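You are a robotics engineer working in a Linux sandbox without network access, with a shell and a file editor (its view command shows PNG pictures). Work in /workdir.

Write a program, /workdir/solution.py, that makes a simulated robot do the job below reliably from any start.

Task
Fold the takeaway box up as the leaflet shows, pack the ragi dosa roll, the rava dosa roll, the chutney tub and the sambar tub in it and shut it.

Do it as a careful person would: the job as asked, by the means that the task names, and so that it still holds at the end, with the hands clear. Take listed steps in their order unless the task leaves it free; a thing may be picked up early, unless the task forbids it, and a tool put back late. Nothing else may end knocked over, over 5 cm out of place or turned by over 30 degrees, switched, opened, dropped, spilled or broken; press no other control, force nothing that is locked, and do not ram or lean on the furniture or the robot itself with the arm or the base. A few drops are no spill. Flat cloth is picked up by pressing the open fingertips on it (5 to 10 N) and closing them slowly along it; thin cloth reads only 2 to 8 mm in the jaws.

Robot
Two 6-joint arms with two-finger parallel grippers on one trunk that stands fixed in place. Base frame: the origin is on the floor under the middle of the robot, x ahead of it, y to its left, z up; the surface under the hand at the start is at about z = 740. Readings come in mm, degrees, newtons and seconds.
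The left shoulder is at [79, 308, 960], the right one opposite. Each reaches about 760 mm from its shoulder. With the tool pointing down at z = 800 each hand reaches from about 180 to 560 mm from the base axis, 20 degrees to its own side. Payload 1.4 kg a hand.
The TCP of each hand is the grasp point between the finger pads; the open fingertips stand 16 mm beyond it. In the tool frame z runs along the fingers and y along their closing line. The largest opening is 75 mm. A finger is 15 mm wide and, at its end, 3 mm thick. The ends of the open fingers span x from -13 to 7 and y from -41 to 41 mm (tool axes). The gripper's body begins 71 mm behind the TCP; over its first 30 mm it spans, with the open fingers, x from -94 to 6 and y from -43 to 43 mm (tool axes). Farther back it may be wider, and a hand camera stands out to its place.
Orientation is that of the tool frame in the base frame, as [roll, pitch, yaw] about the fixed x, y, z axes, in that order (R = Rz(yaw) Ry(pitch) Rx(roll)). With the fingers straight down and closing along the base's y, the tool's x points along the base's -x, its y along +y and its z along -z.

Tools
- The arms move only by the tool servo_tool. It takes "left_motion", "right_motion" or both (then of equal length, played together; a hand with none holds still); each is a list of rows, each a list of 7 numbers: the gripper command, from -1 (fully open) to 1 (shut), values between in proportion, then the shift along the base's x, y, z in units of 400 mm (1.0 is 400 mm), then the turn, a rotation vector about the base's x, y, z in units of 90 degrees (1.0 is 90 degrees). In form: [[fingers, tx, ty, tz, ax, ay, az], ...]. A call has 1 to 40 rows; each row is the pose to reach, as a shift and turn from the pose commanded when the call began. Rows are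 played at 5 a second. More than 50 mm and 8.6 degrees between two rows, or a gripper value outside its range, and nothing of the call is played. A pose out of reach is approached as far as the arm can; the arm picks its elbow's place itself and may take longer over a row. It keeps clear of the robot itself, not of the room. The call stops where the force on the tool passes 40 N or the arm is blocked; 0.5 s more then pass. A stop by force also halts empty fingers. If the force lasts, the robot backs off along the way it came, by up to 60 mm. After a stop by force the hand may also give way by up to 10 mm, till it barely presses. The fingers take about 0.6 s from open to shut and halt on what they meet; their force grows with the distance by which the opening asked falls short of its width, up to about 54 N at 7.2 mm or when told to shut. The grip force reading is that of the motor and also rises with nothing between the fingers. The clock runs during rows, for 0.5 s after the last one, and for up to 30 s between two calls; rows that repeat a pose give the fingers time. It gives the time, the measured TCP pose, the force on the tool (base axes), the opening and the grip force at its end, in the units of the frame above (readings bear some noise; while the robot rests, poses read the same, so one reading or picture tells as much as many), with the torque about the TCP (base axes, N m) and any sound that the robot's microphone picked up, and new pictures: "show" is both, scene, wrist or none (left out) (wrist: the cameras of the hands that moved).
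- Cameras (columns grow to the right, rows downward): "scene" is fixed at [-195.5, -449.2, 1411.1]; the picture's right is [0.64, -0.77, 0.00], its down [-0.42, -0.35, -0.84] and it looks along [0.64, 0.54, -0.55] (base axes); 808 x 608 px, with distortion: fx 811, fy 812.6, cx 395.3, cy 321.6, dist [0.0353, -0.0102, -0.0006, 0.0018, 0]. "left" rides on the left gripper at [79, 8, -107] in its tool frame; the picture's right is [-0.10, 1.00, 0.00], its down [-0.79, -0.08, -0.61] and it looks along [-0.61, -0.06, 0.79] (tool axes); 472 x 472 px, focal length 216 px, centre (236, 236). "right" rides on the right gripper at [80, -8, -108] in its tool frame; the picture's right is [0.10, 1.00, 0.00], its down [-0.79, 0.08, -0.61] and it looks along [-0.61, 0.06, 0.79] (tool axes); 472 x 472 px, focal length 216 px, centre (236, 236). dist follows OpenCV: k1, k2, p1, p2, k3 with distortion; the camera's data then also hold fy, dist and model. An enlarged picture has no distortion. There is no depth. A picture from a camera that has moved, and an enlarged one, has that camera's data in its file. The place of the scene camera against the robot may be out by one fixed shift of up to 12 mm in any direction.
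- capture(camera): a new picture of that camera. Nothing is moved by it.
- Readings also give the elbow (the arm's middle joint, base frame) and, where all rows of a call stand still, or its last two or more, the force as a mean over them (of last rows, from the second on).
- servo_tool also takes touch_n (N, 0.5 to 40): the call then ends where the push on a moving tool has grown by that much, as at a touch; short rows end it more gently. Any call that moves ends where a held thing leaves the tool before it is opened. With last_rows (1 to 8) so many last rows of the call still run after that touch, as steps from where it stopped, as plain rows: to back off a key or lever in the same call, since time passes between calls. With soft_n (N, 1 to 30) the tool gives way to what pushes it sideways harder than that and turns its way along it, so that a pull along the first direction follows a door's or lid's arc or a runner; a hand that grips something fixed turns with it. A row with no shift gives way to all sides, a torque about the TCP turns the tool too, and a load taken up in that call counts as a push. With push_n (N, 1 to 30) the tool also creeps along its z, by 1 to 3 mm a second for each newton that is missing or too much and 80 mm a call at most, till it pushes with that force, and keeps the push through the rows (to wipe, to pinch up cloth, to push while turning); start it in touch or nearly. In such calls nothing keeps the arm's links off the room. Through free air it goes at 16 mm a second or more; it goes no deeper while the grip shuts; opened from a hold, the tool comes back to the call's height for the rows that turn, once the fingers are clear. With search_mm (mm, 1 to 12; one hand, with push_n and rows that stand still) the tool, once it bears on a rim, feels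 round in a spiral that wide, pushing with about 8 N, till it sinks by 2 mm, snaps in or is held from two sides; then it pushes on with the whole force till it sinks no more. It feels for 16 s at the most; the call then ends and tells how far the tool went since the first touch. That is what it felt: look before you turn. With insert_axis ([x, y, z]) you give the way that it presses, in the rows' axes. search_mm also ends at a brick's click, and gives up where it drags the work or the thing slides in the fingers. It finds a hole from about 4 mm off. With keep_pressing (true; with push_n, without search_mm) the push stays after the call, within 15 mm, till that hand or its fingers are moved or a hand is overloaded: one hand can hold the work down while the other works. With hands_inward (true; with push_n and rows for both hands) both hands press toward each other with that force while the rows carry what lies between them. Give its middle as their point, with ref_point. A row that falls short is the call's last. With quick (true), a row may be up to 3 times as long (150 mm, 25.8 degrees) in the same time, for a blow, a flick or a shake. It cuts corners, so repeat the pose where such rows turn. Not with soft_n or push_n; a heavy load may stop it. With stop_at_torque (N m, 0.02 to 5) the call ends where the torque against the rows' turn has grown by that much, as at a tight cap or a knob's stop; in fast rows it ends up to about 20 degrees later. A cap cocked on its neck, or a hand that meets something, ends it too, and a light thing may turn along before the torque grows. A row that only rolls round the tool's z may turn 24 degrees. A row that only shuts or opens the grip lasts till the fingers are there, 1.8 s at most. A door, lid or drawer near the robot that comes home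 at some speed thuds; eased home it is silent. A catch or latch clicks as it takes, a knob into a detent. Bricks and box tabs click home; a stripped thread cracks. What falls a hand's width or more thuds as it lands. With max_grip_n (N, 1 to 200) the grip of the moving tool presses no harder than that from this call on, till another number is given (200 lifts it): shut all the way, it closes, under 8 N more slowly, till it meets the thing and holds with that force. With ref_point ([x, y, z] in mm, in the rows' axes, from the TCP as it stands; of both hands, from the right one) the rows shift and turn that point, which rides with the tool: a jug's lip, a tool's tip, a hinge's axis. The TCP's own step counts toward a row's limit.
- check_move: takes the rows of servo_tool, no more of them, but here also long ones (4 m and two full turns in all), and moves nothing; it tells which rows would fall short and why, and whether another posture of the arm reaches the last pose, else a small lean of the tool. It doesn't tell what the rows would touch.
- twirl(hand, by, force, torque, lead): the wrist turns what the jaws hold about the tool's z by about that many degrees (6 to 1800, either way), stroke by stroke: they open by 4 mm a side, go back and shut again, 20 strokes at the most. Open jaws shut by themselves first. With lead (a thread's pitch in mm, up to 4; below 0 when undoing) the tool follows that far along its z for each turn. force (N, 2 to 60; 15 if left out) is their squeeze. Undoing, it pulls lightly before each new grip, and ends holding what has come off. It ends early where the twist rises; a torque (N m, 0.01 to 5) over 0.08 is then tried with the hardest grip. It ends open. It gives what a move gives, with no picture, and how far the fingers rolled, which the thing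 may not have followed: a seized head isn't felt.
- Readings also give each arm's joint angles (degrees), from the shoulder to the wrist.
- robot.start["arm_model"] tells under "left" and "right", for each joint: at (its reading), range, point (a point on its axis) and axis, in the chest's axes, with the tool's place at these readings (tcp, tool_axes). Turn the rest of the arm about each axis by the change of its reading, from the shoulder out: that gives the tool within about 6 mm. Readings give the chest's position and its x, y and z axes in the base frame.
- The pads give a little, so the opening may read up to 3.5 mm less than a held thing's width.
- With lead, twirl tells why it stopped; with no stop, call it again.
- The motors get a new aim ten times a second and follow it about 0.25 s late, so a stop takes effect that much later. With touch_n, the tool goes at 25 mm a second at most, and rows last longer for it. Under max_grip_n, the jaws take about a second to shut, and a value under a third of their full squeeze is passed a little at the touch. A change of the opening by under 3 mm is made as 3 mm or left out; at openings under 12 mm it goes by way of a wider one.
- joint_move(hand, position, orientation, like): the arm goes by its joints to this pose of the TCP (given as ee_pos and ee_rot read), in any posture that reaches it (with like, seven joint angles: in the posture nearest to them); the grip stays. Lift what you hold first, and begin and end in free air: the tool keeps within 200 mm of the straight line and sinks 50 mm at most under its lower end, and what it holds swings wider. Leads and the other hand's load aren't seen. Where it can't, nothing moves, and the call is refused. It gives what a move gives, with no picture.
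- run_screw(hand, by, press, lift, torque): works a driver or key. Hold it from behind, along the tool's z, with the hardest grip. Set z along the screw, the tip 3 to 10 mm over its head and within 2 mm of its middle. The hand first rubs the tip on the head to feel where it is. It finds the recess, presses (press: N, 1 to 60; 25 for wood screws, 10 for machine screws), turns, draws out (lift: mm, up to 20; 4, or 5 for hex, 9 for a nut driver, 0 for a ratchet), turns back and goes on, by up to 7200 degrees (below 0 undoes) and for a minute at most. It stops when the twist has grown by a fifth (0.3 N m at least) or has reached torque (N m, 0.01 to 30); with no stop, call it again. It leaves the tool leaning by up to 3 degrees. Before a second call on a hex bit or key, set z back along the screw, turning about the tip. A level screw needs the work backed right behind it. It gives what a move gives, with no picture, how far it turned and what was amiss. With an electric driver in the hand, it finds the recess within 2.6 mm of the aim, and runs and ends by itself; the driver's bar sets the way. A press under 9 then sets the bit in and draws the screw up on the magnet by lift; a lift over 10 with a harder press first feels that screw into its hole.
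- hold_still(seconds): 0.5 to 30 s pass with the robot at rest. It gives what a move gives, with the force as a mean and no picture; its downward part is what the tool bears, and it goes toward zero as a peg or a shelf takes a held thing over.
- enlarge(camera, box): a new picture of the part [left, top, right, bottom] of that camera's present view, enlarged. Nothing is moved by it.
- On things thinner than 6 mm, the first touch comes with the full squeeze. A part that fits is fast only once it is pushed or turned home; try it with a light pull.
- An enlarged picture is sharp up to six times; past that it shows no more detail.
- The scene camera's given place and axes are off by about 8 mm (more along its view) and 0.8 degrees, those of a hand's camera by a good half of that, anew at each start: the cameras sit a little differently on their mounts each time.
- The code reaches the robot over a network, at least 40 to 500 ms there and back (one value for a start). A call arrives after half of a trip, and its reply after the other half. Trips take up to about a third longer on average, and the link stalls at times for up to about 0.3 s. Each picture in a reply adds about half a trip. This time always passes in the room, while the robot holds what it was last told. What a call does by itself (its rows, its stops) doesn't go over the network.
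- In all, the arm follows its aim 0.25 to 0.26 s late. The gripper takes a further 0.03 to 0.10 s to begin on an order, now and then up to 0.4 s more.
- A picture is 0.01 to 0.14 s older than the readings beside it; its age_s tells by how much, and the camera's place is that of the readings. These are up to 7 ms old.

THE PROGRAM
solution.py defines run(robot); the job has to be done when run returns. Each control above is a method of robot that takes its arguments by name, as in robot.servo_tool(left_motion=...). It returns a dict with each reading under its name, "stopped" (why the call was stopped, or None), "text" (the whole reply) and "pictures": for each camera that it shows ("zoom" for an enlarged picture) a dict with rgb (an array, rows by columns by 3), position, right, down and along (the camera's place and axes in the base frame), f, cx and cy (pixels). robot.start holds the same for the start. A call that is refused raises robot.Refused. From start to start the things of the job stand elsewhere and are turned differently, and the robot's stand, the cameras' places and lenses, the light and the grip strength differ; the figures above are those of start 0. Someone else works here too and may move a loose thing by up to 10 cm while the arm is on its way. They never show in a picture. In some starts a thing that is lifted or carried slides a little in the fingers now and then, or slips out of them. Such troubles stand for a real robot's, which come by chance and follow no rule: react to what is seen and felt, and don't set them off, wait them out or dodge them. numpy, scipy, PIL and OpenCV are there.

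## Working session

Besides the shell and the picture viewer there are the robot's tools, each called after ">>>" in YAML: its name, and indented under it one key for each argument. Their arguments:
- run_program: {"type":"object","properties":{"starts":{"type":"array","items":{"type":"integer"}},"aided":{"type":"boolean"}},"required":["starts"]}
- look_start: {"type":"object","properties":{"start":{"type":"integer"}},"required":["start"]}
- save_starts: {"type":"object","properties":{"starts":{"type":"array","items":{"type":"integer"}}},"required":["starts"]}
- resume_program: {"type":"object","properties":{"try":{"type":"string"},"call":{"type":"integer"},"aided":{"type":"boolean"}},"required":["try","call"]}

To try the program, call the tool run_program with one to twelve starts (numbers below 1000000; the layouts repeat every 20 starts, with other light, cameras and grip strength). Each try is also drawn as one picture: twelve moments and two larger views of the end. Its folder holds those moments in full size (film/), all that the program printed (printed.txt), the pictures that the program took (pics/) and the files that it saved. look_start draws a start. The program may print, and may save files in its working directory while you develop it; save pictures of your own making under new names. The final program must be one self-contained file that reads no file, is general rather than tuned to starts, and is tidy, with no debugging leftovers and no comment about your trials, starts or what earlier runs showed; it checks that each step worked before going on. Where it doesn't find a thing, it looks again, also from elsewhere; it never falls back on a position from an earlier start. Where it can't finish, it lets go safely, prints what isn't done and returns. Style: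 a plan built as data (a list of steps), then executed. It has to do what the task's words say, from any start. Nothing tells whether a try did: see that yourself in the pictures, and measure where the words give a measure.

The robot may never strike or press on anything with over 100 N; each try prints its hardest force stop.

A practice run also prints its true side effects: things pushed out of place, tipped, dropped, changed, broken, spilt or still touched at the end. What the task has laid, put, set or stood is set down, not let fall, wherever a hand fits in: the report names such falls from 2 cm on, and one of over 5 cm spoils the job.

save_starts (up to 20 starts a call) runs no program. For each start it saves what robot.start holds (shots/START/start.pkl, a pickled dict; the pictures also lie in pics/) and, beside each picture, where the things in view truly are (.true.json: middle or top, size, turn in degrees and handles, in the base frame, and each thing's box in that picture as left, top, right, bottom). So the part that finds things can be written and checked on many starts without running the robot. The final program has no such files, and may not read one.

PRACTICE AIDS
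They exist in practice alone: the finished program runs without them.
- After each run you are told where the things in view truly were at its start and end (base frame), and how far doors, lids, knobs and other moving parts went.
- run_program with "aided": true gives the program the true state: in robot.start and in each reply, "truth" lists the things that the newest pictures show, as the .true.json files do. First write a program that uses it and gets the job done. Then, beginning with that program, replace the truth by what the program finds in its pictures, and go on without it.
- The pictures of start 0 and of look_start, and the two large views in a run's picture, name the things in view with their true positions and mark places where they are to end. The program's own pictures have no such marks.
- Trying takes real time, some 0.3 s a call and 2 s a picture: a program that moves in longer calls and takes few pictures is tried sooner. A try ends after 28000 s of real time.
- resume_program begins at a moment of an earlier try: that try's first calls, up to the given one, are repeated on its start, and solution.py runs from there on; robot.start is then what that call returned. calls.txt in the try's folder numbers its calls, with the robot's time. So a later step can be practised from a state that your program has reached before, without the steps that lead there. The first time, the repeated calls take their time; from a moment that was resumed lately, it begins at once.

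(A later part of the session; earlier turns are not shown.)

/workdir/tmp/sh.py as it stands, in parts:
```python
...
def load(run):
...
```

```bash
cd /workdir; cat s/d_eyes.py
```

```text
# ------------------------------------------------------------------ seeing

TABLE = 740.0
CAMERA = np.array([79.5, 0, -123.5])  # from the fingertips, in the tool's axes
FINGERTIPS = np.array([[5.5, -39, -2.5], [5.5, 39, -2.5]])  # where that camera sees the open fingers end
HAND_ERROR = np.array([0.7, 0.7, 0.7, 3, 3, 3])  # turn and shift that the joints' zeros leave unexplained
CARD_COLOUR = np.array([0.145, 0.255, np.log(180)])
ZERO_ERROR = np.radians([0.7, 0.8, 1, 2.5, 2.5, 4])
COLOURS = {"table": (0.6, 0.1, 0.25, 0.22), "green": (-0.5, 0.8, 0.35, 0.5), "orange": (0.56, 0.95, 0.22, 0.58),
           "golden": (0.31, 0.62, 0.17, 0.22), "brown": (0.235, 0.235, 0.065, 0.09), "steel": (0.05, 0.11, 0.09, 0.1)}


def ramp(value, low, high):
    return np.clip((value - low) / (high - low), 0, 1)


def edge_table():
    """Points along the panels' edges, and the half planes that bound each panel."""
    points, fences = [], np.zeros((len(NAMES), 6, 3))
    for index, (parent, crease, away, outline) in enumerate(PANELS.values()):
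        outline = np.array(outline, float)
        for k, (a, b) in enumerate(zip(outline, np.roll(outline, -1, axis=0))):
            out = unit((b - a)[::-1] * [1, -1])
            out *= np.sign(out @ (a - outline.mean(axis=0)))
            fences[index, k] = *out, out @ a
            if parent is None or abs((a - crease) @ away) + abs((b - crease) @ away) > 1:
                count = int(norm(b - a) / 8)
                points += [(index, *(a + (b - a) * (i + 0.5) / count), *unit(b - a)) for i in range(count)]
    points = np.array(points)
    return points[:, 0].astype(int), points[:, 1:3], points[:, 3:], fences


EDGE_PANEL, EDGE_POINT, EDGE_WAY, FENCES = edge_table()
CORNERS = np.array([(outline + outline[-1:] * 2)[:6] for _, _, _, outline in PANELS.values()])
HANGS_ON = np.eye(len(NAMES), dtype=bool)
for child, parent in enumerate(PARENTS):
    HANGS_ON[child] |= HANGS_ON[parent]


def sample(image, pixels):
    pixels = np.asarray(pixels, np.float32) - 0.5
    return cv2.remap(image, pixels.reshape(len(pixels), -1, 2), None, cv2.INTER_LINEAR).reshape(pixels.shape[:-1])


def colours(picture):
    """For each pixel, as logarithms: red over green, green over blue, and brightness."""
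    rgb = picture["rgb"].astype(np.float32)
    if picture.get("dist") is not None:
        lens = np.array([[picture["f"], 0, picture["cx"]], [0, picture.get("fy", picture["f"]), picture["cy"]], [0, 0, 1]])
        rgb = cv2.undistort(rgb, lens, np.array(picture["dist"], float))
    light = np.log(cv2.GaussianBlur(rgb, (0, 0), 0.8) + 4)
    return np.dstack([light[..., :2] - light[..., 1:], light.max(axis=-1)])


def tint_of(pictures):
    """A camera's colour cast: first guessed from the grey gripper, then told by the card."""
    pixels = np.array([colours(picture) for picture in pictures])
    card = np.median(pixels[:, 330:460, 190:290], axis=(0, 1, 2)) + CARD_COLOUR
    pixels = pixels[:, :240:2, ::2]
    for _ in range(4):
        near = pixels[(norm((pixels - card)[..., :2]) < 0.08) & (pixels[..., 2] > np.log(100))]
        card = np.median(near, axis=0) if len(near) > 500 else np.r_[card[:2], CARD_COLOUR[2]]
    return card - CARD_COLOUR


class View:
    """A picture from a hand's camera, sorted by colour, with the place from which it was taken."""

    def __init__(self, picture, hand, q, other_arm, tint, mount):
        self.f, self.centre = picture["f"], np.array([picture["cx"], picture["cy"]], float)
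        tip, R = forward(hand, q, true=False)[:2]
        self.hand, self.q, self.mount, self.error = hand, q, mount, np.zeros(6)
        self.offset, self.facing = (picture["position"] - tip) @ R, [picture[k] for k in ("right", "down", "along")] @ R
        self.shift(0)

        red, yellow, bright = np.moveaxis(colours(picture) - tint, -1, 0).astype(np.float32, order="C")
        shade = ramp(bright, np.log(150), np.log(100))
        self.red, self.yellow = red, yellow
        self.card = ramp(yellow - 0.09 * shade, 0.15, 0.22) * ramp(red - 0.3 * yellow, 0.42, 0.2) * ramp(red, -0.08, 0.06)
        boxed = cv2.morphologyEx(self.card + self.like("green") + self.like("orange"), cv2.MORPH_CLOSE, np.ones((27, 27)))
        self.verdict = self.card - (1 - self.card) * np.maximum(boxed < 0.5, self.like("table"))
        self.slopes = [cv2.Sobel(bright, -1, dx, 1 - dx) / 8 for dx in (1, 0)]

        self.dark = (np.hypot(red, yellow - 0.03) < 0.19) & (bright < np.log(105))
        self.hidden = cv2.morphologyEx(self.dark.astype(np.uint8), cv2.MORPH_OPEN, np.ones((3, 3)))
        self.hide(other_arm, RADII + 6)

    def hide(self, centres, radii):
        """Leave out what these balls cover."""
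        for pixel, depth, radius in zip(*self.project(centres), np.resize(radii, len(centres))):
            if depth > radius:
                cv2.circle(self.hidden, pixel.astype(int).tolist(), int(radius * self.f / depth), 1, -1)
        self.clear = 1 - cv2.dilate(self.hidden, np.ones((7, 7))).astype(np.float32)
        self.votes = cv2.resize(self.verdict * (1 - self.hidden), None, fx=0.25, fy=0.25, interpolation=cv2.INTER_AREA)

    def shift(self, change):
        """Correct the hand's pose: a turn about its fingertips (degrees) and a shift."""
        self.error = self.error + change
        tip, R, self.joint_points, self.joint_axes = forward(self.hand, self.q)
        self.tip, self.R = tip + self.error[3:], Rotation.from_rotvec(self.error[:3], degrees=True).as_matrix() @ R
        self.eye, self.axes = self.tip + self.R @ (self.offset + self.mount), self.facing @ self.R.T

    def like(self, colour):
        red, yellow, red_spread, yellow_spread = COLOURS[colour]
        return ramp(np.hypot((self.red - red) / red_spread, (self.yellow - yellow) / yellow_spread), 1.3, 0.7)

    def project(self, points):
        seen = (points - self.eye) @ self.axes.T
        return self.centre + self.f * seen[..., :2] / np.maximum(seen[..., 2:], 1), seen[..., 2]

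    def rays(self, pixels):
        return (pixels - self.centre) / self.f @ self.axes[:2] + self.axes[2]

    def mount_error(self):
        """How far the camera sits from its given place, told by where the open fingertips show."""
        lines, sums = [], []
        for fingertip in self.tip + FINGERTIPS @ self.R.T:
            left, top = self.project(fingertip)[0].astype(int) - 26
            rows, columns = np.nonzero(self.hidden[top:top + 52, left:left + 52])
            if not len(rows) or rows.min() < 2:
                return np.full(3, np.nan)
            top += rows.min() - 2
            rows, columns = np.nonzero(self.dark[top:top + 20, left:left + 52])
            end = [left + columns[rows <= rows.min() + 1].mean() + 0.5, top + rows.min()]
            ray = unit(self.rays(np.array(end)))
            lines.append(np.eye(3) - np.outer(ray, ray))
            sums.append(lines[-1] @ (fingertip - self.eye))
        return self.mount + np.linalg.solve(sum(lines), sum(sums)) @ self.R

    def cast(self, shifts, axes, pixels):
        """Which panel each pixel shows (-1 for none), and at what depth."""
        eye = np.einsum("pk,pkj->pj", self.eye - shifts, axes)[:, None]
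        rays = self.rays(pixels) @ axes
        depth = -eye[..., 2] / (rays[..., 2] + 1e-9)
        flat = eye[..., :2] + times(depth, rays[..., :2])
        inside = (flat @ np.swapaxes(FENCES[..., :2], 1, 2) <= FENCES[:, None, :, 2] + 1).all(axis=-1)
        depth = np.where(inside & (depth > 0), depth, 1e6)
        return np.where(depth.min(axis=0) < 1e6, depth.argmin(axis=0), -1), depth.min(axis=0)

    def edges(self, shifts, axes):
        """The box's edges that should show: panel, point, pixel, direction across, and whether it is an outline."""
        points = shifts[EDGE_PANEL] + np.einsum("nij,nj->ni", axes[EDGE_PANEL, :, :2], EDGE_POINT)
        pixels, depth = self.project(points)
        keep = (depth > 30) & (np.abs(pixels - self.centre) < self.centre - 4).all(axis=1)
        keep &= sample(self.clear, pixels) > 0.5
        panel, points, pixels, depth = EDGE_PANEL[keep], points[keep], pixels[keep], depth[keep]
        ways = np.einsum("nij,nj->ni", axes[panel, :, :2], EDGE_WAY[keep])
        across = unit((self.project(points + ways)[0] - pixels + 1e-9)[:, ::-1] * [1, -1])
        shown, reach = self.cast(shifts, axes, np.concatenate([pixels, pixels + 3 * across, pixels - 3 * across]))
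        _, ahead, behind = shown.reshape(3, -1)
        outline = (ahead < 0) != (behind < 0)
        tilt = np.abs(dot(axes[ahead, :, 2], axes[behind, :, 2]))
        step = np.maximum(*(np.abs(dot(points - shifts[beside], axes[beside, :, 2])) for beside in (ahead, behind)))
        keep = (reach[:len(depth)] > depth - 4) & (outline | (tilt < cos(30)) | (step > 5))
        across *= np.where(behind < 0, -1, 1)[:, None]
        faces = axes[panel, :, 2] * CARD / 2
        points = points + times(outline * np.sign(dot(self.project(points + faces)[0] - pixels, across)), faces)
        return panel[keep], points[keep], self.project(points[keep])[0], across[keep], outline[keep]

    def contrast(self, pixels, across, outline, reach):
        """How much each edge shows at each whole offset within reach."""
        if not len(pixels):
            return np.zeros((0, 2 * reach + 1))
        line = pixels[:, None] + np.arange(-reach - 3, reach + 4)[:, None] * across[:, None]
        slope = np.abs(sum(sample(image, line) * across[:, k:k + 1] for k, image in enumerate(self.slopes)))
        crease = np.tanh(cv2.filter2D(slope, -1, np.array([[1, 2, 3, 2, 1]]) / 9) / 0.05)
        card = sample(self.card, line)
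        rim = cv2.filter2D(card, -1, np.array([[1, 2, 3, 0, -3, -2, -1]]) / 6)
        inner = crease * cv2.filter2D(card, -1, np.ones((1, 7)) / 7)
        return (np.where(outline[:, None], rim, inner) * sample(self.clear, line))[:, 3:-3]

    def support(self, shifts, axes):
        """How well each of the box's edges shows just where it should, and which of them are outlines."""
        _, _, pixels, across, outline = self.edges(shifts, axes)
        return (self.contrast(pixels, across, outline, 2) * [0.8, 1, 1, 1, 0.8]).max(axis=1), outline

    def cover(self, shifts, axes):
        """The votes within the box's silhouette: 1 for card, -1 for something else, 0 where the robot is."""
        mask = np.zeros(self.votes.shape, np.uint8)
        pixels, depth = self.project(shifts[:, None] + CORNERS @ np.swapaxes(axes[..., :2], 1, 2))
        for outline in (pixels.clip(-8000, 8000) * 4 - 8).astype(np.int32)[depth.min(axis=1) > 5]:
            cv2.fillConvexPoly(mask, outline, 1, shift=4)
        return self.votes[mask > 0]


def refine(box, views, reaches, slack, drift=40.0, learn=False):
    """Move the box, its creases and the cameras till the model's edges lie on those in the pictures.

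    slack: how far each crease may be off; drift: how far the box may be; learn: find the joints' zeros too.
    """
    start = np.r_[box.origin[:2], box.yaw, [box.angles[name] for name in NAMES]]
    spreads = np.r_[drift, drift, drift / 2.5, [slack.get(name, 0.7) for name in NAMES],
                    np.tile(ZERO_ERROR, 2), np.tile(HAND_ERROR, len(views))]
    now, zeros = start.copy(), len(start)
    for reach in reaches:
        shifts, axes = box.frames()
        hinges, lines = shifts + np.einsum("pij,pj->pi", axes, CREASES), np.einsum("pij,pj->pi", axes, CREASE_LINES)
        lines[0] = 0
        normal = np.diag(spreads ** -2)
        pull = -np.concatenate([now - start, *ZEROS.values()] + [view.error for view in views]) / spreads ** 2
        for k, view in enumerate(views):
            panel, points, pixels, across, outline = view.edges(shifts, axes)
            contrast = view.contrast(pixels, across, outline, reach)
            offsets = np.arange(-reach, reach + 1)
            peak = np.argmax(contrast * (1 - 0.5 * np.abs(offsets) / reach), axis=1)
            near = np.maximum(contrast - 0.5 * contrast.max(axis=1, initial=0)[:, None], 0)
            near *= np.abs(offsets - offsets[peak, None]) <= 2
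            miss = near @ offsets / (near.sum(axis=1) + 1e-6)
            weight = ramp(contrast[np.arange(len(peak)), peak], 0.25, 0.7) * np.where(outline, 1, 0.4 * (reach < 9))
            weight /= (1 + (3 * miss / reach) ** 2) * (2 + reach / 3) ** 2
            sideways = across @ view.axes[:2] - times(dot(across, pixels - view.centre) / view.f, view.axes[2])
            gain = times(view.f / view.project(points)[1], sideways)

            def swing(pivots, directions):
                return dot(np.cross(points[:, None] - pivots, gain[:, None]), directions)

            J = np.zeros((len(panel), len(spreads)))
            J[:, :3] = np.c_[gain[:, :2], np.radians(swing(box.origin, UP))]
            J[:, 3:zeros] = np.radians(swing(hinges, lines)) * HANGS_ON[panel]
            J[:, zeros + 6 * HANDS.index(view.hand):][:, :6] = -swing(view.joint_points, view.joint_axes) * learn
            J[:, zeros + 12 + 6 * k:][:, :6] = -np.c_[np.radians(swing(view.tip, np.eye(3))), gain]
            normal += J.T @ times(weight, J)
            pull += J.T @ (weight * miss)
        change = np.linalg.solve(normal, pull)
        now += change[:zeros]
        parts = change[zeros:].reshape(-1, 6)
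        for hand, part in zip(HANDS, parts):
            ZEROS[hand] += part * learn
        for view, part in zip(views, parts[2:]):
            view.shift(part)
        box = Box(*now[:3], box.origin[2], dict(zip(NAMES, now[3:])))
    return box


def calibrate(box, views):
    """Fit the box and the joints' zeros, afresh, to pictures from many postures."""
    for zeros in ZEROS.values():
        zeros[:] = 0
    for view in views:
        view.shift(-view.error)
    return refine(box, views, (24, 16, 16, 12, 12, 8, 8, 5, 4, 3, 3), {}, learn=True)


def overlap(box, views):
    return sum(view.cover(*box.frames()).sum() for view in views)


def likeness(box, views):
    return overlap(box, views) + sum(3 * np.sum(view.support(*box.frames())[0] - 0.35) for view in views)


def fits(box, view):
    """How well a picture bears the box out, from 0 to 1; a picture that shows none of it says nothing against it."""
    votes, (support, outline) = view.cover(*box.frames()), view.support(*box.frames())
    return min((votes.sum() + 40) / (np.abs(votes).sum() + 40), (support[outline].sum() + 8) / (outline.sum() + 8))


def slide(box, views):
    """Shift and turn the box, in ever smaller steps, till it covers the most card."""
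    for step in np.repeat((48, 24, 12, 6), 3):
        moves = np.array(list(itertools.product((0, -step, step), repeat=3))) * [1, 1, 0.25]
        box = max((box.moved(*box.place + move) for move in moves), key=lambda box: overlap(box, views))
    return box


FRONT_CREASES = {"front wall": range(0, 91, 10), "wall top": (0, 30, 55, 75, 90), "inner wall": (0, 30, 50, 70, 90)}
BACK_CREASES = {"back wall": range(0, 91, 6), "lid": range(-10, 96, 5)}
LID_CREASES = [{"back wall": range(30, 93, 5), "lid": range(20, 97, 4)}] + [
    {name: range(10, 111, 5)} for name in ("left lid wing", "right lid wing", "lid flap")]
ALL_CREASES = [BACK_CREASES, FRONT_CREASES] + [
    {name: range(-80, 161, 5)} for name in NAMES[1:] if name not in {**BACK_CREASES, **FRONT_CREASES}]


def scan(box, views, loose):
    """Try the loose creases at all their angles. loose: groups of {crease: angles} that are tried together."""
    for group in loose:
        options = [box] + [box.folded(dict(zip(group, angles))) for angles in itertools.product(*group.values())]
        options[1:] = sorted(options[1:], key=lambda box: -overlap(box, views))[:60]
        box = options[np.argmax([likeness(option, views) + 6 * (option is box) for option in options])]
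    return box


def find_again(guesses, views, loose):
    """The box as the pictures show it, from guesses of its place and its creases, the likeliest first."""
    slack = {**dict.fromkeys(NAMES, 2.0), **{name: 10.0 for group in loose for name in group}}
    found = []
    for guess, sliding in [(guesses[0], False)] + [(guess, True) for guess in guesses]:
        for view in views:
            view.shift(-view.error)
        box = scan(slide(guess, views) if sliding else guess, views, loose)
        box = scan(refine(slide(box, views) if sliding else box, views, (14, 10, 7, 5), slack), views, loose)
        box = refine(box, views, (8, 5, 4, 3), slack)
        found.append((likeness(box, views), box))
        if all(fits(box, view) > 0.8 for view in views):
            break
    return refine(max(found, key=lambda pair: pair[0])[1], views, (4, 3, 3), slack)


# The table as seen from above.
GRAIN = 4.0
FARTHEST = 760.0  # nothing of the job is sought beyond the arms' reach
GRID = np.stack(np.meshgrid(np.arange(60, 960, GRAIN), np.arange(-760, 760, GRAIN), indexing="ij"), axis=-1)


def from_above(views, layer, height):
    """A colour layer of the pictures, laid on a level plane; near pictures count most."""
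    points, total, weight = np.dstack([GRID, np.full(GRID.shape[:2], height)]), 0, 1e-3
    for view in views:
        pixels, depth = view.project(points)
        share = sample(view.clear, pixels) * (depth > 0) * (300 / norm(points - view.eye)) ** 4
        total, weight = total + share * sample(layer(view).astype(np.float32), pixels), weight + share
    return (total / weight).astype(np.float32)


def stencil(reach, shape):
    """A function of a thing's own (u, v), drawn at the grid's grain."""
    line = GRAIN * np.arange(-(reach // GRAIN), reach // GRAIN + 1)
    return shape(*np.meshgrid(line, line, indexing="ij")).astype(np.float32)


def match(pairs, yaws, taken=()):
    """The (x, y, yaw), away from places that are taken, at which all these stencils lie best on their maps, and how well."""
    best, allowed = (-np.inf, None), np.all([GRID[..., 0] < FARTHEST] + [norm(GRID - place) > 27 for place in taken], axis=0)
    for yaw in yaws:
        score = allowed
        for layer, shape in pairs:
            shape = cv2.warpAffine(shape, cv2.getRotationMatrix2D((len(shape) // 2,) * 2, float(yaw), 1), shape.shape)
            score = score * cv2.filter2D(layer, -1, shape, borderType=cv2.BORDER_CONSTANT).clip(0) ** (1 / len(pairs))
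        if score.max() > best[0]:
            row, column = np.unravel_index(np.argmax(score), score.shape)
            near = np.s_[max(row - 2, 0):row + 3, max(column - 2, 0):column + 3]
            peak = np.maximum(score[near] - score.max() + 0.1 * abs(score.max()), 1e-9)
            best = (score.max(), np.r_[np.tensordot(peak, GRID[near]) / peak.sum(), yaw])
    return best[1], best[0]


def inside_less_round(inside, round_):
    return inside / inside.sum() - round_ / round_.sum()


def blank_shape(u, v):
    beyond = np.stack([u, v], axis=-1) @ FENCES[:, None, :, :2].swapaxes(2, 3) - FENCES[:, None, None, :, 2]
    beyond = beyond.max(axis=-1).min(axis=0)
    return inside_less_round(beyond < 3, (beyond >= 3) & (beyond < 30))


def lid_shape(u, v):
    return inside_less_round(np.abs(np.hypot(u, v) - 21) < 6, np.abs(np.hypot(u, v) - 36) < 5)


def band_shape(u, v):
    return inside_less_round((np.abs(u) < 15) & (np.abs(v) < 15), np.abs(np.hypot(u, v) - 30) < 6)


def roll_shape(u, v):
    beyond = np.maximum(np.abs(u) - 16, np.abs(v) - 70)
    return inside_less_round((beyond < -1) & (np.abs(v) > 22), np.abs(beyond - 8) < 5)


def platter_shape(u, v):
    beyond = np.maximum(np.abs(u) - 62, np.abs(v) - 92)
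    return inside_less_round(beyond < 0, np.abs(beyond - 12) < 9)


ROLL, TUB, PLATTER = (32, 140, 25), (56, 56, 28), (125, 185, 8)
# name: size, height at which it shows, and its marks, each as weights of colours and a shape
LOOKS = {
    "ragi dosa roll": (ROLL, 21, [({"green": 1}, band_shape), ({"brown": 1}, roll_shape)]),
    "rava dosa roll": (ROLL, 21, [({"green": 1}, band_shape), ({"golden": 1}, roll_shape)]),
    "chutney tub": (TUB, 28, [({"green": 1}, lid_shape)]),
    "sambar tub": (TUB, 28, [({"orange": 1.3}, lid_shape)]),
    "platter": (PLATTER, 6, [({"table": -0.7, "steel": 0.6}, platter_shape)]),
}


class Thing:
    """A roll, a tub or the platter: where it lies; a roll's length is square to its yaw."""

    def __init__(self, name, x, y, yaw, bottom):
        self.size, self.yaw, self.foot = np.array(LOOKS[name][0], float), yaw, np.array([x, y, bottom])
        local = np.array(list(itertools.product(*(np.linspace(-s / 2, s / 2, int(s / 12) + 2) for s in self.size))))
        if "tub" in name:
            local[:, :2] *= np.minimum(1, self.size[0] / 2 / (norm(local[:, :2]) + 1e-6))[:, None]
        self.points = self.foot + UP * self.size[2] / 2 + local @ turn(UP, yaw).T


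def spot(name, views, taken):
    """Where the pictures show a thing, as (x, y, yaw), and how surely."""
    size, height, marks = LOOKS[name]
    pairs = [(from_above(views, lambda view: sum(k * view.like(colour) for colour, k in weights.items()), TABLE + height),
              stencil(size[1] * 0.6 + 25, shape)) for weights, shape in marks]
    pose, score = match(pairs, [0] if size is TUB else range(0, 180, 8), taken)
    return (pose, score) if size is TUB else match(pairs, pose[2] + np.arange(-6, 6.1, 1.5), taken)


def read_table(views, taken):
    """The x of the table's near edge, and points on whatever stands up behind the things that are known."""
    table = from_above(views, lambda view: view.like("table"), TABLE) > 0.4
    table = cv2.morphologyEx(table.astype(np.uint8), cv2.MORPH_OPEN, np.ones((3, 3)))
    labels, stats = cv2.connectedComponentsWithStats(table)[1:3]
    table = table * (stats[labels, cv2.CC_STAT_AREA] > 1500)
    top = cv2.fillConvexPoly(np.zeros_like(table), cv2.convexHull(cv2.findNonZero(table)), 1)
    edge = GRID[np.argmax(top.sum(axis=1) > 0.6 * top.sum(axis=1).max()), 0, 0]
    strange = cv2.erode(top, np.ones((9, 9))) & (1 - table) & (GRID[..., 0] > edge + 250)
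    strange = cv2.morphologyEx(strange & (cKDTree(taken[:, :2]).query(GRID)[0] > 14), cv2.MORPH_OPEN, np.ones((9, 9)))
    columns = np.nonzero(strange.any(axis=0))[0][::3]
    foot = np.c_[GRID[np.argmax(strange[:, columns], axis=0), columns], np.full(len(columns), TABLE)]
    return edge, np.vstack([foot + rise * np.array([0.3, 0, 1]) for rise in range(0, 300, 15)])
```

```bash
cd /workdir; cat s/a_kin.py; cat tmp/dry.sh; ls tmp/*.py; ls runs | tail -20
```

```text
"""Fold a takeaway box, pack two dosa rolls and two tubs in it, and shut it.

Lengths are in mm, angles in degrees (joint angles in radians), forces in N.
A hand's pose is the point between its fingertips and the tool's axes.
"""
import collections
import contextlib
import itertools
import re

import cv2
import numpy as np
from scipy.spatial import cKDTree
from scipy.spatial.transform import Rotation

# ---------------------------------------------------------------- geometry

UP = np.array([0.0, 0.0, 1.0])


def cos(degrees):
    return np.cos(np.radians(degrees))


def sin(degrees):
    return np.sin(np.radians(degrees))


def wrap(degrees):
    return (degrees + 180) % 360 - 180


def dot(a, b):
    return np.sum(a * b, axis=-1)


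def norm(v):
    return np.linalg.norm(v, axis=-1)


def unit(v):
    return np.asarray(v, float) / norm(v)[..., None]


def times(k, v):
    return np.asarray(k)[..., None] * v


def mix(a, b, degrees):
    """The direction that lies so many degrees from a toward b."""
    return times(cos(degrees), a) + times(sin(degrees), b)


def heading(degrees):
    return mix(np.array([1.0, 0, 0]), np.array([0, 1.0, 0]), degrees)


def turn(axis, degrees):
    return Rotation.from_rotvec(times(np.radians(degrees), unit(axis))).as_matrix()


def aim(z, x):
    """Tool axes with the fingers along z and the camera toward x."""
    z, x = np.broadcast_arrays(unit(z), x)
    x = unit(x - times(dot(x, z), z))
    return np.stack([x, np.cross(z, x), z], axis=-1)


# -------------------------------------------------------------------- arms

HANDS = ("left", "right")
OTHER = {"left": "right", "right": "left"}
SHOULDER = {"left": np.array([60.0, 300, 960]), "right": np.array([60.0, -300, 960])}
OFFSET, UPPER_ARM, FOREARM, WRIST, CRANK = 20.0, 264.0, 252.2, 73.9, np.radians(13.8)
HAND = np.array([44.0, 0, 182.4])
TIP = np.array([0, 0, 16.0])
OPEN = 75.0
LIMITS = np.radians([[-110, 110], [-88, 118], [-90, 170], [-88, 88], [-88, 88], [-118, 118]])
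STIFFNESS = np.array([280.0, 300, 280, 17, 15, 10])
FLEX = np.array([0.25, 0.25, 0.25, 0.1, 0.1, 0.1])  # share of a joint's lag by which its link bends unseen
ZEROS = {hand: np.zeros(6) for hand in HANDS}  # how far each joint stands beyond its reading, as the cameras tell
TRUNK = np.array([[(30, 0, 864), (140, 420, 28)], [(30, 0, 790), (128, 150, 60)]])  # chest and stand: middle, half size
BARRED = {hand: [] for hand in HANDS}  # postures that the robot has declined to take in the present step

# Balls that cover a hand: x, y, distance behind the tips, radius, and the
# radius that the robot's own collision check keeps free.
FINGER_BALLS = np.array([(0, 2, 6, 6, 8), (-3, 3, 18, 9, 10), (-9, 3, 33, 12, 15), (-22, 6, 60, 17, 24),
                         (3, 2, 36, 9, 9), (6, 3, 56, 12, 12), (-8, 8, 72, 15, 15), (-55, 12, 80, 19, 20)], float)
BODY_BALLS = np.array([(-20, 20, 104, 25, 28), (-20, -20, 104, 25, 28), (-68, 20, 104, 26, 28),
                       (-68, -20, 104, 26, 28), (-44, 0, 145, 34, 34), (-44, 0, 185, 40, 42),
                       (80, 0, 123, 25, 26), (45, 0, 143, 12, 12), (15, 0, 160, 12, 12)], float)
JAW_SIDE = np.r_[np.tile([1, -1], len(FINGER_BALLS)), np.zeros(len(BODY_BALLS))]
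HAND_BALLS = np.vstack([ball * [1, side, 1, 1, 1] for ball in FINGER_BALLS for side in (1, -1)] + [BODY_BALLS])
# Balls that cover the forearm: how far from the elbow, how far above the line to the wrist, and the same two radii.
FOREARM_BALLS = np.array([(252, 0, 54, 54), (180, 10, 40, 50), (110, 20, 40, 60), (30, 30, 50, 72), (0, 0, 50, 50)], float)
ARM_RADII = np.vstack([(40, 40), FOREARM_BALLS[:, 2:], [(36, 36)] * 3])  # wrist motor, forearm, upper arm
BEHIND = np.r_[HAND_BALLS[:, 2], [200] * len(ARM_RADII)]
RADII, GUARD_RADII = np.vstack([HAND_BALLS[:, 3:], ARM_RADII]).T


def inverse(hand, tip, R, true=True):
    """Joint readings for these poses (true ones, or as the robot reckons them), and how much reach is left."""
    d = tip - R @ HAND - SHOULDER[hand]
    azimuth = np.arctan2(d[..., 1], d[..., 0])
    out = heading(np.degrees(azimuth))
    side = np.cross(UP, out)
    z, x = R[..., 2], R[..., 0]
    link = unit(z - times(dot(z, side), side))
    d = d - WRIST * link - OFFSET * out
    span = norm(d)
    rise = np.arctan2(d[..., 2], dot(d, out)) + np.arccos(
        np.clip((UPPER_ARM ** 2 + span ** 2 - FOREARM ** 2) / (2 * UPPER_ARM * span), -1, 1))
    fore = np.arctan2(d[..., 2] - UPPER_ARM * np.sin(rise), dot(d, out) - UPPER_ARM * np.cos(rise))
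    pitch = (fore - np.arctan2(link[..., 2], dot(link, out)) - CRANK + np.pi) % (2 * np.pi) - np.pi
    x0 = np.cross(side, link)
    q = [azimuth, np.pi / 2 - rise, rise - fore + CRANK, pitch, np.arcsin(np.clip(dot(z, side), -1, 1)),
         np.arctan2(dot(np.cross(x0, x), z), dot(x0, x))]
    return np.stack(q, axis=-1) - true * ZEROS[hand], UPPER_ARM + FOREARM - span


def forward(hand, q, true=True):
    """Tip, tool axes, and a point on each joint's axis with that axis."""
    q = np.moveaxis(np.degrees(q + true * ZEROS[hand]), -1, 0)
    out = heading(q[0])
    side = np.cross(UP, out)
    fore = 90 - q[1] - q[2] + np.degrees(CRANK)
    link = mix(out, UP, 90 - q[1] - q[2] - q[3])
    shoulder = SHOULDER[hand] + OFFSET * out
    elbow = shoulder + UPPER_ARM * mix(out, UP, 90 - q[1])
    pitch = elbow + FOREARM * mix(out, UP, fore)
    wrist = pitch + WRIST * link
    z, x0 = mix(link, side, q[4]), np.cross(side, link)
    R = aim(z, mix(x0, np.cross(z, x0), q[5]))
    points = np.stack(np.broadcast_arrays(SHOULDER[hand], shoulder, elbow, pitch, wrist, wrist), axis=-2)
    axes = np.stack(np.broadcast_arrays(UP, side, side, side, -x0, z), axis=-2)
    return wrist + R @ HAND, R, points, axes


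def levers(hand, q, at):
    """Joint torques (N m) for each newton along x, y and z at a point."""
    _, _, points, axes = forward(hand, q)
    return np.cross(axes, np.asarray(at)[..., None, :] - points) / 1000


def pushing(hand, tip, R, force, at=None):
    """The pose to command so that the soft arm, held at this pose, pushes with this force."""
    q, _ = inverse(hand, tip, R)
    torque = dot(levers(hand, q, tip if at is None else at), np.asarray(force, float)[..., None, :])
    return forward(hand, q + torque / STIFFNESS * (1 + FLEX))[:2]


def overhang(R, way=-UP):
    """How far the foremost corner of the shut fingers lies beyond their tip, downward or in some other direction."""
    x, y = R[..., 0] @ way, R[..., 1] @ way
    return np.maximum(7 * x, -13 * x) + 3 * np.abs(y)


def body(hand, tip, R, width):
    """Centres of the balls that cover the arm, and its margin to joint ends, reach, trunk and its own shoulder."""
    q, reach = inverse(hand, tip, R)
    _, _, points, axes = forward(hand, q)
    local = HAND_BALLS[:, :3] * [1, 1, -1] + times(times(np.asarray(width) / 2, JAW_SIDE), np.array([0, 1, 0]))
    on_hand = np.asarray(tip)[..., None, :] + local @ np.swapaxes(R, -1, -2)
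    shoulder, elbow, pitch = (points[..., joint, :] for joint in (1, 2, 3))
    along = unit(pitch - elbow)
    on_arm = [points[..., 4, :] + 66 * axes[..., 4, :],
              *(elbow + far * along + high * np.cross(along, axes[..., 2, :]) for far, high in FOREARM_BALLS[:, :2]),
              *(shoulder + (elbow - shoulder) * k for k in (0.85, 0.68, 0.5))]
    balls = np.concatenate([on_hand, np.stack(on_arm, axis=-2)], axis=-2)
    margins = [reach, 2 * np.degrees(np.minimum(q - LIMITS[:, 0], LIMITS[:, 1] - q)).min(axis=-1),
               (norm(on_hand - shoulder[..., None, :]) - HAND_BALLS[:, 4]).min(axis=-1) - 50]
    margins += [(norm(np.maximum(np.abs(balls - middle) - half, 0)) - GUARD_RADII).min(axis=-1) - 15 for middle, half in TRUNK]
    margins += [np.degrees(norm(q - barred)) - 8 for barred in BARRED[hand]]
    return balls, np.minimum.reduce(margins)


def arm_gap(balls, others):
    """Room between one arm in each of its poses and the other in the worst of its poses."""
    flat, gaps = balls.reshape(-1, 3), np.inf
    for other in others.reshape(-1, len(RADII), 3):
        squares = dot(flat, flat) + dot(other, other)[:, None] - 2 * other @ flat.T
        gaps = np.minimum(gaps, (np.sqrt(np.abs(squares)) - GUARD_RADII[:, None]).min(axis=0))
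    return (gaps.reshape(balls.shape[:-1]) - GUARD_RADII).min(axis=-1) - 12


def clearance(balls, tree, skip_fingertips=False):
    """Room between an arm and a cloud of points."""
    room = np.full(balls.shape[:-2], 45.0)
    for part in (RADII < 20) & (BEHIND > 25 * skip_fingertips), (RADII >= 20) & (RADII < 30), RADII >= 30:
        distances = tree.query(balls[..., part, :], distance_upper_bound=RADII[part].max() + 45)[0]
        room = np.minimum(room, (distances - RADII[part]).min(axis=-1))
    return room
#!/bin/bash
# dry.sh N... : dry runs on two cores
cd /workdir; export OMP_NUM_THREADS=1 OPENBLAS_NUM_THREADS=1
printf "%s\n" "$@" | xargs -P2 -I{} sh -c 'python3 tmp/fake.py {} > tmp/dry{}.txt 2>&1'
for i in "$@"; do grep -v "^peak" tmp/dry$i.txt | sed 's/ *LOW MARGIN \(.\)[a-z]* \(-[0-9]*\) \[[^]]*\]//g; s/Not done:.*//; s/The box is folded, packed and shut./OK/' | tr '\n' ' ' | cut -c1-650; echo; done
tmp/ang.py
tmp/chk.py
tmp/chk2.py
tmp/chk3.py
tmp/chk4.py
tmp/chk5.py
tmp/col.py
tmp/core.py
tmp/d0.py
tmp/e.py
tmp/f1.py
tmp/fa.py
tmp/fake.py
tmp/feas.py
tmp/fit.py
tmp/fitcol.py
tmp/fitcol2.py
tmp/fitcol3.py
tmp/fronts.py
tmp/fx.py
tmp/fz.py
tmp/gen.py
tmp/hl.py
tmp/lagf.py
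tmp/lay.py
tmp/lay2.py
tmp/leaf.py
tmp/lg.py
tmp/m.py
tmp/ortho.py
tmp/prof.py
tmp/rolls.py
tmp/sh.py
tmp/short.py
tmp/short2.py
tmp/sides.py
tmp/spots.py
tmp/st.py
tmp/study.py
tmp/sub.py
tmp/t1.py
tmp/t2.py
tmp/t3.py
tmp/two.py
tmp/v1.py
tmp/v2.py
tmp/v3.py
tmp/v4.py
tmp/v5.py
tmp/v6.py
tmp/v7.py
tmp/v8.py
tmp/vis.py
tmp/wz.py
074_start39
075_start34
076_start34
077_start34
078_start34
079_start38
080_start38
081_start38
082_start40
082_start41
082_start44
082_start45
082_start46
082_start48
082_start49
082_start50
082_start52
082_start53
082_start55
082_start57
```

```bash
cd /workdir; cat tmp/rolls.py; cat tmp/sub.py; cat tmp/st.py; cat tmp/spots.py; grep -h -A2 "pack r" runs/082_*/detail.txt | grep -v "spot" | head -5; grep -h "  held\|  at " runs/082_*/detail.txt | awk '{print $3,$4,$5}' | tr '\n' ';'
```

```text
import sys; sys.path.insert(0,'/workdir/tmp')
from sh import *
import re
np.set_printoptions(precision=2,suppress=True,linewidth=200)
def maps(name,vs):
    size,height,marks=LOOKS[name]
    layers=[(from_above(vs,lambda v:v.like(c),TABLE+height),stencil(size[1]*0.6+25,sh)) for c,w,sh in marks]
    band=cv2.filter2D(layers[0][0],-1,layers[0][1],borderType=cv2.BORDER_CONSTANT)
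    bodyy=np.max([cv2.filter2D(layers[1][0],-1,cv2.warpAffine(layers[1][1],cv2.getRotationMatrix2D((len(layers[1][1])//2,)*2,float(y),1),layers[1][1].shape),borderType=cv2.BORDER_CONSTANT) for y in range(0,180,8)],axis=0)
    return band,bodyy
out=[]
for run in sys.argv[1:]:
    S=load(run); lines=open(f'runs/{run}/detail.txt').read().split('\n')
    seen=set()
    for l in lines:
        m=re.match(r'\[(\d+) t=\d+\] spot (ragi|rava)',l)
        if not m or (m[1],m[2]) in seen: continue
        seen.add((m[1],m[2])); n=int(m[1]); name=m[2]+' dosa roll'
        if n<60: sel=[s for s in S if s['n']<=n]
        elif any(x.startswith(f'[{n} ') and '] survey' in x for x in lines): sel=[s for s in S if s['n']<=n][-2:]
        else: sel=[s for s in S if s['n']<=n][-1:]
        if n>60 and not any('arrange ragi' in x for x in lines[:lines.index(l)]) and len(seen)>6: continue
        if name not in sel[-1]['known']: continue
        vs=[view(S,s) for s in sel]
        band,bd=maps(name,vs); c=np.array(sel[-1]['known'][name]['centre'][:2]); near=norm(GRID-c)<22
        tot=0.3*band+0.7*bd
        i=np.argmax(np.where(near,tot,-9)); j=np.argmax(np.where(norm(GRID-c)>50,tot,-9))
        geo=np.sqrt(band.clip(0)*bd.clip(0)); k=np.argmax(np.where(norm(GRID-c)>50,geo,-9))
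        out.append((run[-2:],n,m[2],len(sel),name in sel[-1]['fresh'],band.flat[i],bd.flat[i],band.flat[j],bd.flat[j],band.flat[k],bd.flat[k],GRID.reshape(-1,2)[k]))
pickle.dump(out,open('tmp/rolls_%s.pkl'%sys.argv[1],'wb'))
def sub(p,a,b):
    p='/workdir/'+p; s=open(p).read(); assert s.count(a)==1,(p,a,s.count(a)); open(p,'w').write(s.replace(a,b))
def between(p,a,b,new):
    p='/workdir/'+p; s=open(p).read(); assert s.count(a)==1,(p,a,s.count(a)); i=s.index(a); j=s.index(b,i) if b else len(s); open(p,'w').write(s[:i]+new+s[j:])
"""cell from a saved state: cell_at(run, call)"""
import sys,pickle,os,time,glob
os.chdir('/workdir')
src=open('/workdir/solution.py').read(); G={}; exec(src,G); globals().update({k:v for k,v in G.items() if not k.startswith('__')})
class NoRobot:
    def __init__(s):
        s.start=pickle.load(open(glob.glob('shots/*/start.pkl')[0],'rb'))
def states(run): return pickle.load(open(f'runs/{run}/states.pkl','rb'))
def cell_at(run,call):
    cell=Cell(NoRobot()); restore(cell,[s for n,_,s in states(run) if n==call][0]); return cell
def plot(cell,name='tmp/m.png'):
    im=np.full((700,1400,3),255,np.uint8)
    for pts,col in ((cell.fixtures,(0,0,255)),(cell.box.points(),(0,128,0)),*((t.points,(255,0,0)) for t in cell.things.values())):
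        for x,y,z in pts: cv2.circle(im,(int(700-y),int(800-x)),1,col,-1)
    cv2.imwrite(name,im)
import sys; sys.path.insert(0,'/workdir/tmp')
from sh import *
import re
out=[]
for run in sys.argv[2:]:
    S=load(run); lines=open(f'runs/{run}/detail.txt').read().split('\n')
    seen=set(); packing=False
    for l in lines:
        packing|='arrange ragi' in l or 'arrange lid flap' in l
        m=re.match(r'\[(\d+) t=\d+\] spot (\w+)',l)
        if not m or (m[1],m[2]) in seen: continue
        seen.add((m[1],m[2])); n=int(m[1]); name=[k for k in LOOKS if k.startswith(m[2])][0]
        if n<60: sel=[s for s in S if s['n']<=n]; kind='explore'
        elif any(x.startswith(f'[{n} ') and '] survey' in x for x in lines): sel=[s for s in S if s['n']<=n][-2:]; kind='survey'
        else: sel=[s for s in S if s['n']<=n][-1:]; kind='single'
        if n>60 and not packing: continue
        T=sel[-1]['known'].get(name if name!='platter' else 'steel dosa platter')
        if not T: continue
        K=sel[-1]['known']; place,score=spot(name,[view(S,s) for s in sel],[np.array(K[o]['centre'][:2]) for o in PLACES if o!=name and o in K and name!='platter'])
        out.append((run[-2:],n,name,kind,float(score),float(norm(place[:2]-T['centre'][:2])),place,T['centre']))
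pickle.dump(out,open(sys.argv[1],'wb'))
[558 t=1142] pack ragi dosa roll right 22 [ 0.  0. -1.]
--
[578 t=1185] pack rava dosa roll right 14 [ 0.2 -0.  -1. ]
--
[591 t=1282] pack ragi dosa roll right 20 [-0.  0. -1.]
held 26 6;at 26 [-0.5;held 27 5;at 27 [-0.;held 55 6;at 55 [;held 55 13;at 55 [;held 26 4;at 26 [-0.6;held 27 6;at 27 [-0.3;held 55 11;at 55 [;held 55 10;at 55 [;held 26 6;at 26 [;held 25 6;at 25 [;held 55 8;at 55 [;held 54 8;at 54 [;held 27 3;at 27 [;held 26 6;at 26 [-0.3;held 55 6;at 55 [;held 54 6;at 54 [-0.2;held 26 7;at 26 [-0.2;held 26 6;at 26 [;held 54 12;at 54 [;held 54 13;at 54 [;held 26 5;at 26 [-0.4;held 27 5;at 27 [-0.1;held 54 11;at 54 [;held 55 6;at 55 [;held 26 6;at 26 [;held 27 5;at 27 [;held 55 7;at 55 [;held 55 11;at 55 [;held 55 8;at 55 [;held 27 6;at 22 [-0.3;held 24 8;at 24 [-0.1;held 26 6;at 26 [;held 26 6;at 26 [;held 55 11;at 55 [;held 55 8;at 55 [-0.2;held 25 7;at 26 [-0.5;held 26 5;at 26 [-0.1;held 54 8;at 54 [;held 55 10;at 55 [;held 27 4;at 27 [-0.3;held 27 5;at 27 [;held 54 11;at 54 [;held 54 11;at 54 [;
```

```bash
cd /workdir; cat > tmp/grips.py <<'E'
import sys,pickle,re,numpy as np
for run in sys.argv[1:]:
    try: L=pickle.load(open(f'{run}/log.pkl','rb'))
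    except Exception as e: continue
    out=[]; cur=None
    for rows,r in L:
        for h,way in rows.items():
            w=r[h+'_width']; asked=way[-1][2]
            if asked<1 and 18<w<34:
                if cur is None: cur=[]; out.append(cur)
                cur.append((w,r[h+'_finger_force']))
            elif cur is not None and asked>30 and len(rows)==1 and w>30: cur=None
    for c in out:
        if len(c)>2: print(run[-11:],' '.join(f'{w:.1f}/{f:.1f}' for w,f in c))
E
python3 tmp/grips.py runs/082_* runs/074_* runs/072_* | cut -c1-170
```

```text
082_start40 25.8/6.3 25.8/6.0 25.8/5.9 25.8/6.2 25.8/6.3
082_start40 26.6/5.3 26.6/5.7 26.6/5.1 26.6/5.6 26.6/5.8
082_start41 26.4/4.5 26.4/4.8 26.4/5.3 26.4/4.1 26.4/4.9
082_start41 26.7/5.6 26.7/5.6 26.7/5.7 26.7/5.7 26.7/5.6
082_start44 25.9/6.2 25.9/6.4 25.7/5.5 25.7/5.5 25.7/5.0
082_start44 25.4/6.4 25.4/5.8 25.4/6.3 25.4/5.9 25.4/5.9 25.4/5.7
082_start46 27.4/3.4 27.4/3.6 27.4/3.8 27.4/3.4 27.4/3.3
082_start46 26.2/6.1 26.2/5.9 26.2/5.9 26.2/5.9 26.2/5.6
082_start48 25.9/7.2 25.9/6.4 25.9/6.4 25.9/6.3 25.9/6.9
082_start48 25.9/6.3 25.9/6.7 25.9/6.8 25.9/7.0 25.9/7.0
082_start49 26.5/4.8 26.5/4.9 26.5/5.0 26.5/4.8 26.5/4.6
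082_start49 26.9/5.1 26.9/5.4 26.9/5.3 26.9/5.1 26.9/5.0
082_start50 25.8/6.0 25.8/6.3 25.8/6.8 25.8/6.1 25.8/5.8
082_start50 26.7/5.1 26.7/5.2 26.7/5.4 26.7/4.7 26.7/4.7
082_start52 26.6/5.5 26.6/5.2 26.6/5.6 26.6/4.9 21.9/9.4
082_start52 23.7/7.5 23.7/7.4 23.7/7.3 23.7/7.5 23.7/6.9
082_start53 25.6/6.4 25.6/6.6 25.6/6.5 25.6/7.0 25.6/6.9
082_start53 25.8/6.5 25.8/6.8 25.8/6.0 25.8/6.5 25.8/6.3 25.8/6.1
082_start55 25.3/7.1 25.3/6.7 25.3/6.3 25.3/6.3 25.5/6.7
082_start55 26.0/5.2 26.0/5.4 26.0/5.8 26.0/5.4 26.0/5.7 26.0/6.2
082_start57 27.4/4.2 27.4/4.2 27.4/3.8 27.4/4.1 27.4/4.2
082_start57 26.7/5.0 26.7/5.6 26.7/5.5 26.7/5.6 26.7/5.6
074_start22 25.8/6.2 25.8/6.3 25.8/5.8 25.8/6.0 25.8/5.8 25.8/5.8
074_start22 27.4/4.3 27.4/4.1 27.4/4.6 27.4/4.4 27.4/4.8 27.4/4.4
074_start23 25.6/6.2 25.6/5.9 25.6/5.6 25.6/5.0 25.6/5.6
074_start23 25.6/6.3 25.6/6.4 25.6/6.4 25.6/6.7 25.6/6.3
074_start24 26.5/4.8 25.5/6.0 25.5/6.2 25.5/5.1 25.5/6.1
074_start24 25.2/5.9 25.2/6.1 25.2/6.0 25.2/6.0 25.2/6.1
074_start27 25.4/6.4 25.4/6.2 25.4/6.7 25.4/6.8 25.4/6.6
074_start27 26.0/6.8 26.0/6.3 26.0/6.4 26.0/6.8 26.0/7.0 26.0/7.2
074_start29 25.8/6.1 25.8/6.6 25.8/6.0 25.8/5.7 25.8/6.4
074_start31 25.9/5.9 25.9/6.1 25.9/6.3 25.9/6.1 25.9/5.8
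074_start31 25.9/6.7 25.9/6.4 25.9/6.8 25.9/6.3 25.9/6.6 25.9/6.9
074_start33 26.3/5.1 26.3/5.1 26.3/5.2 26.3/5.0 26.3/4.8 26.3/5.2
074_start33 26.3/5.3 26.3/5.8 26.3/5.3 26.3/5.0 26.3/5.7
074_start34 25.8/6.4 25.8/6.9 25.8/6.4 25.8/6.9 25.8/6.4
074_start34 26.2/5.3 26.2/5.7 26.2/6.2 26.2/5.9 26.2/5.7
074_start36 26.7/4.4 26.7/4.8 26.7/4.8 26.7/4.0 26.7/4.4
074_start36 26.7/6.2 26.7/5.5 26.7/5.8 26.7/5.9 26.7/5.1
074_start38 25.5/5.7 25.5/6.7 25.5/6.6 25.5/5.9 25.5/6.6
074_start38 25.5/5.0 25.5/4.8 25.5/4.1 25.5/4.5 25.5/4.6 25.5/2.8
074_start39 25.8/7.3 25.8/7.0 25.8/7.2 25.8/7.5 25.8/7.3
074_start39 26.0/7.5 25.2/7.5 25.3/8.1 25.3/7.7 25.3/7.4
074_start39 26.5/5.4 26.5/5.6 26.5/5.3 26.5/5.3 26.5/5.3
072_start10 25.7/5.1 25.7/5.8 25.7/5.6 25.7/6.0 25.7/6.1
072_start10 26.7/5.5 26.7/5.5 26.7/5.4 26.7/5.1 26.7/5.3
072_start12 23.1/5.6 23.2/6.6 23.2/5.6 23.2/6.2 23.2/6.8
072_start12 26.1/3.9 26.1/5.1 26.1/4.5 26.1/4.2 26.1/4.3
072_start15 25.5/7.4 25.5/7.4 25.5/6.5 25.5/7.1 25.5/7.1
072_start15 25.7/5.8 25.8/5.7 25.7/6.1 25.7/5.6 25.8/5.6 25.8/6.2
072_start17 27.1/3.6 27.1/3.7 27.1/3.8 27.1/3.8 27.1/3.9
072_start17 26.0/6.7 26.0/6.8 26.0/7.9 26.0/7.2 26.0/7.5
/072_start5 25.6/5.9 25.6/6.3 25.6/6.7 25.6/6.6 25.6/6.9
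/072_start5 27.2/4.4 27.2/4.0 27.2/4.0 27.2/3.9 27.2/3.9
/072_start6 27.1/4.2 27.0/4.0 27.0/4.0 27.0/3.3 27.0/3.9
/072_start6 25.9/6.2 25.9/5.6 25.9/5.8 25.9/6.0 25.9/5.6
/072_start8 27.5/3.5 27.5/3.8 27.5/4.1 27.5/4.0 27.5/3.8
/072_start8 26.6/5.1 26.6/5.5 26.6/5.5 26.6/5.1 26.6/5.2
```

```bash
cd /workdir; cat > tmp/e2.py <<'E'
import sys,pickle,re,numpy as np
for run in sys.argv[1:]:
    L=pickle.load(open(f'{run}/log.pkl','rb'))
    last={}; out=[]
    for rows,r in L:
        for h,way in rows.items():
            w=r[h+'_width']; asked=way[-1][2]
            if h in last and last[h]>asked+3 and 10<asked<60 and len(way)>3 and way[-3][2]==asked: out.append((w-asked,r[h+'_finger_force']))
            last[h]=asked
    o=np.array(out); print(run[-7:],len(o),np.percentile(o[:,0],[0,10,50,90,100]).round(2),np.percentile(o[:,1],[0,10,50,90,100]).round(1))
E
python3 tmp/e2.py runs/082_*; ls runs/072_start12
```

```text
start40 33 [-0.4  -0.3   0.    0.48  0.8 ] [0.  0.  0.  0.1 0.5]
start41 30 [-0.5 -0.4 -0.1 -0.1  0.2] [0.  0.  0.1 0.1 0.6]
start44 30 [-0.5 -0.3 -0.1  0.   1.2] [0.  0.  0.1 0.2 3. ]
start45 3 [-0.1  -0.08  0.    0.    0.  ] [0.1 0.1 0.1 0.1 0.1]
start46 37 [-1.9  -0.44 -0.1   0.1   0.5 ] [0.  0.  0.1 0.1 3.7]
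start48 36 [-0.6 -0.4 -0.1  0.1  1.3] [0.  0.  0.1 0.2 3.3]
start49 33 [-0.4 -0.3  0.   0.1  0.3] [0.  0.  0.  0.2 0.5]
start50 29 [-1.8 -0.3  0.   0.   0.1] [0.  0.  0.1 0.5 3. ]
start52 43 [-1.6 -0.4 -0.1  0.1  0.4] [0.  0.  0.  0.1 3.6]
start53 28 [-0.4  -0.26  0.    0.06  0.4 ] [0.  0.  0.1 0.2 2.5]
start55 29 [-1.7 -0.4 -0.1  0.3  0.3] [0.  0.  0.1 0.2 4.1]
start57 25 [-0.2  -0.2  -0.1  -0.04  0.8 ] [0.  0.  0.1 0.3 2.6]
calls.txt
detail.txt
film
film.png
log.pkl
pics
printed.txt
shots.pkl
solution.py
states.pkl
```

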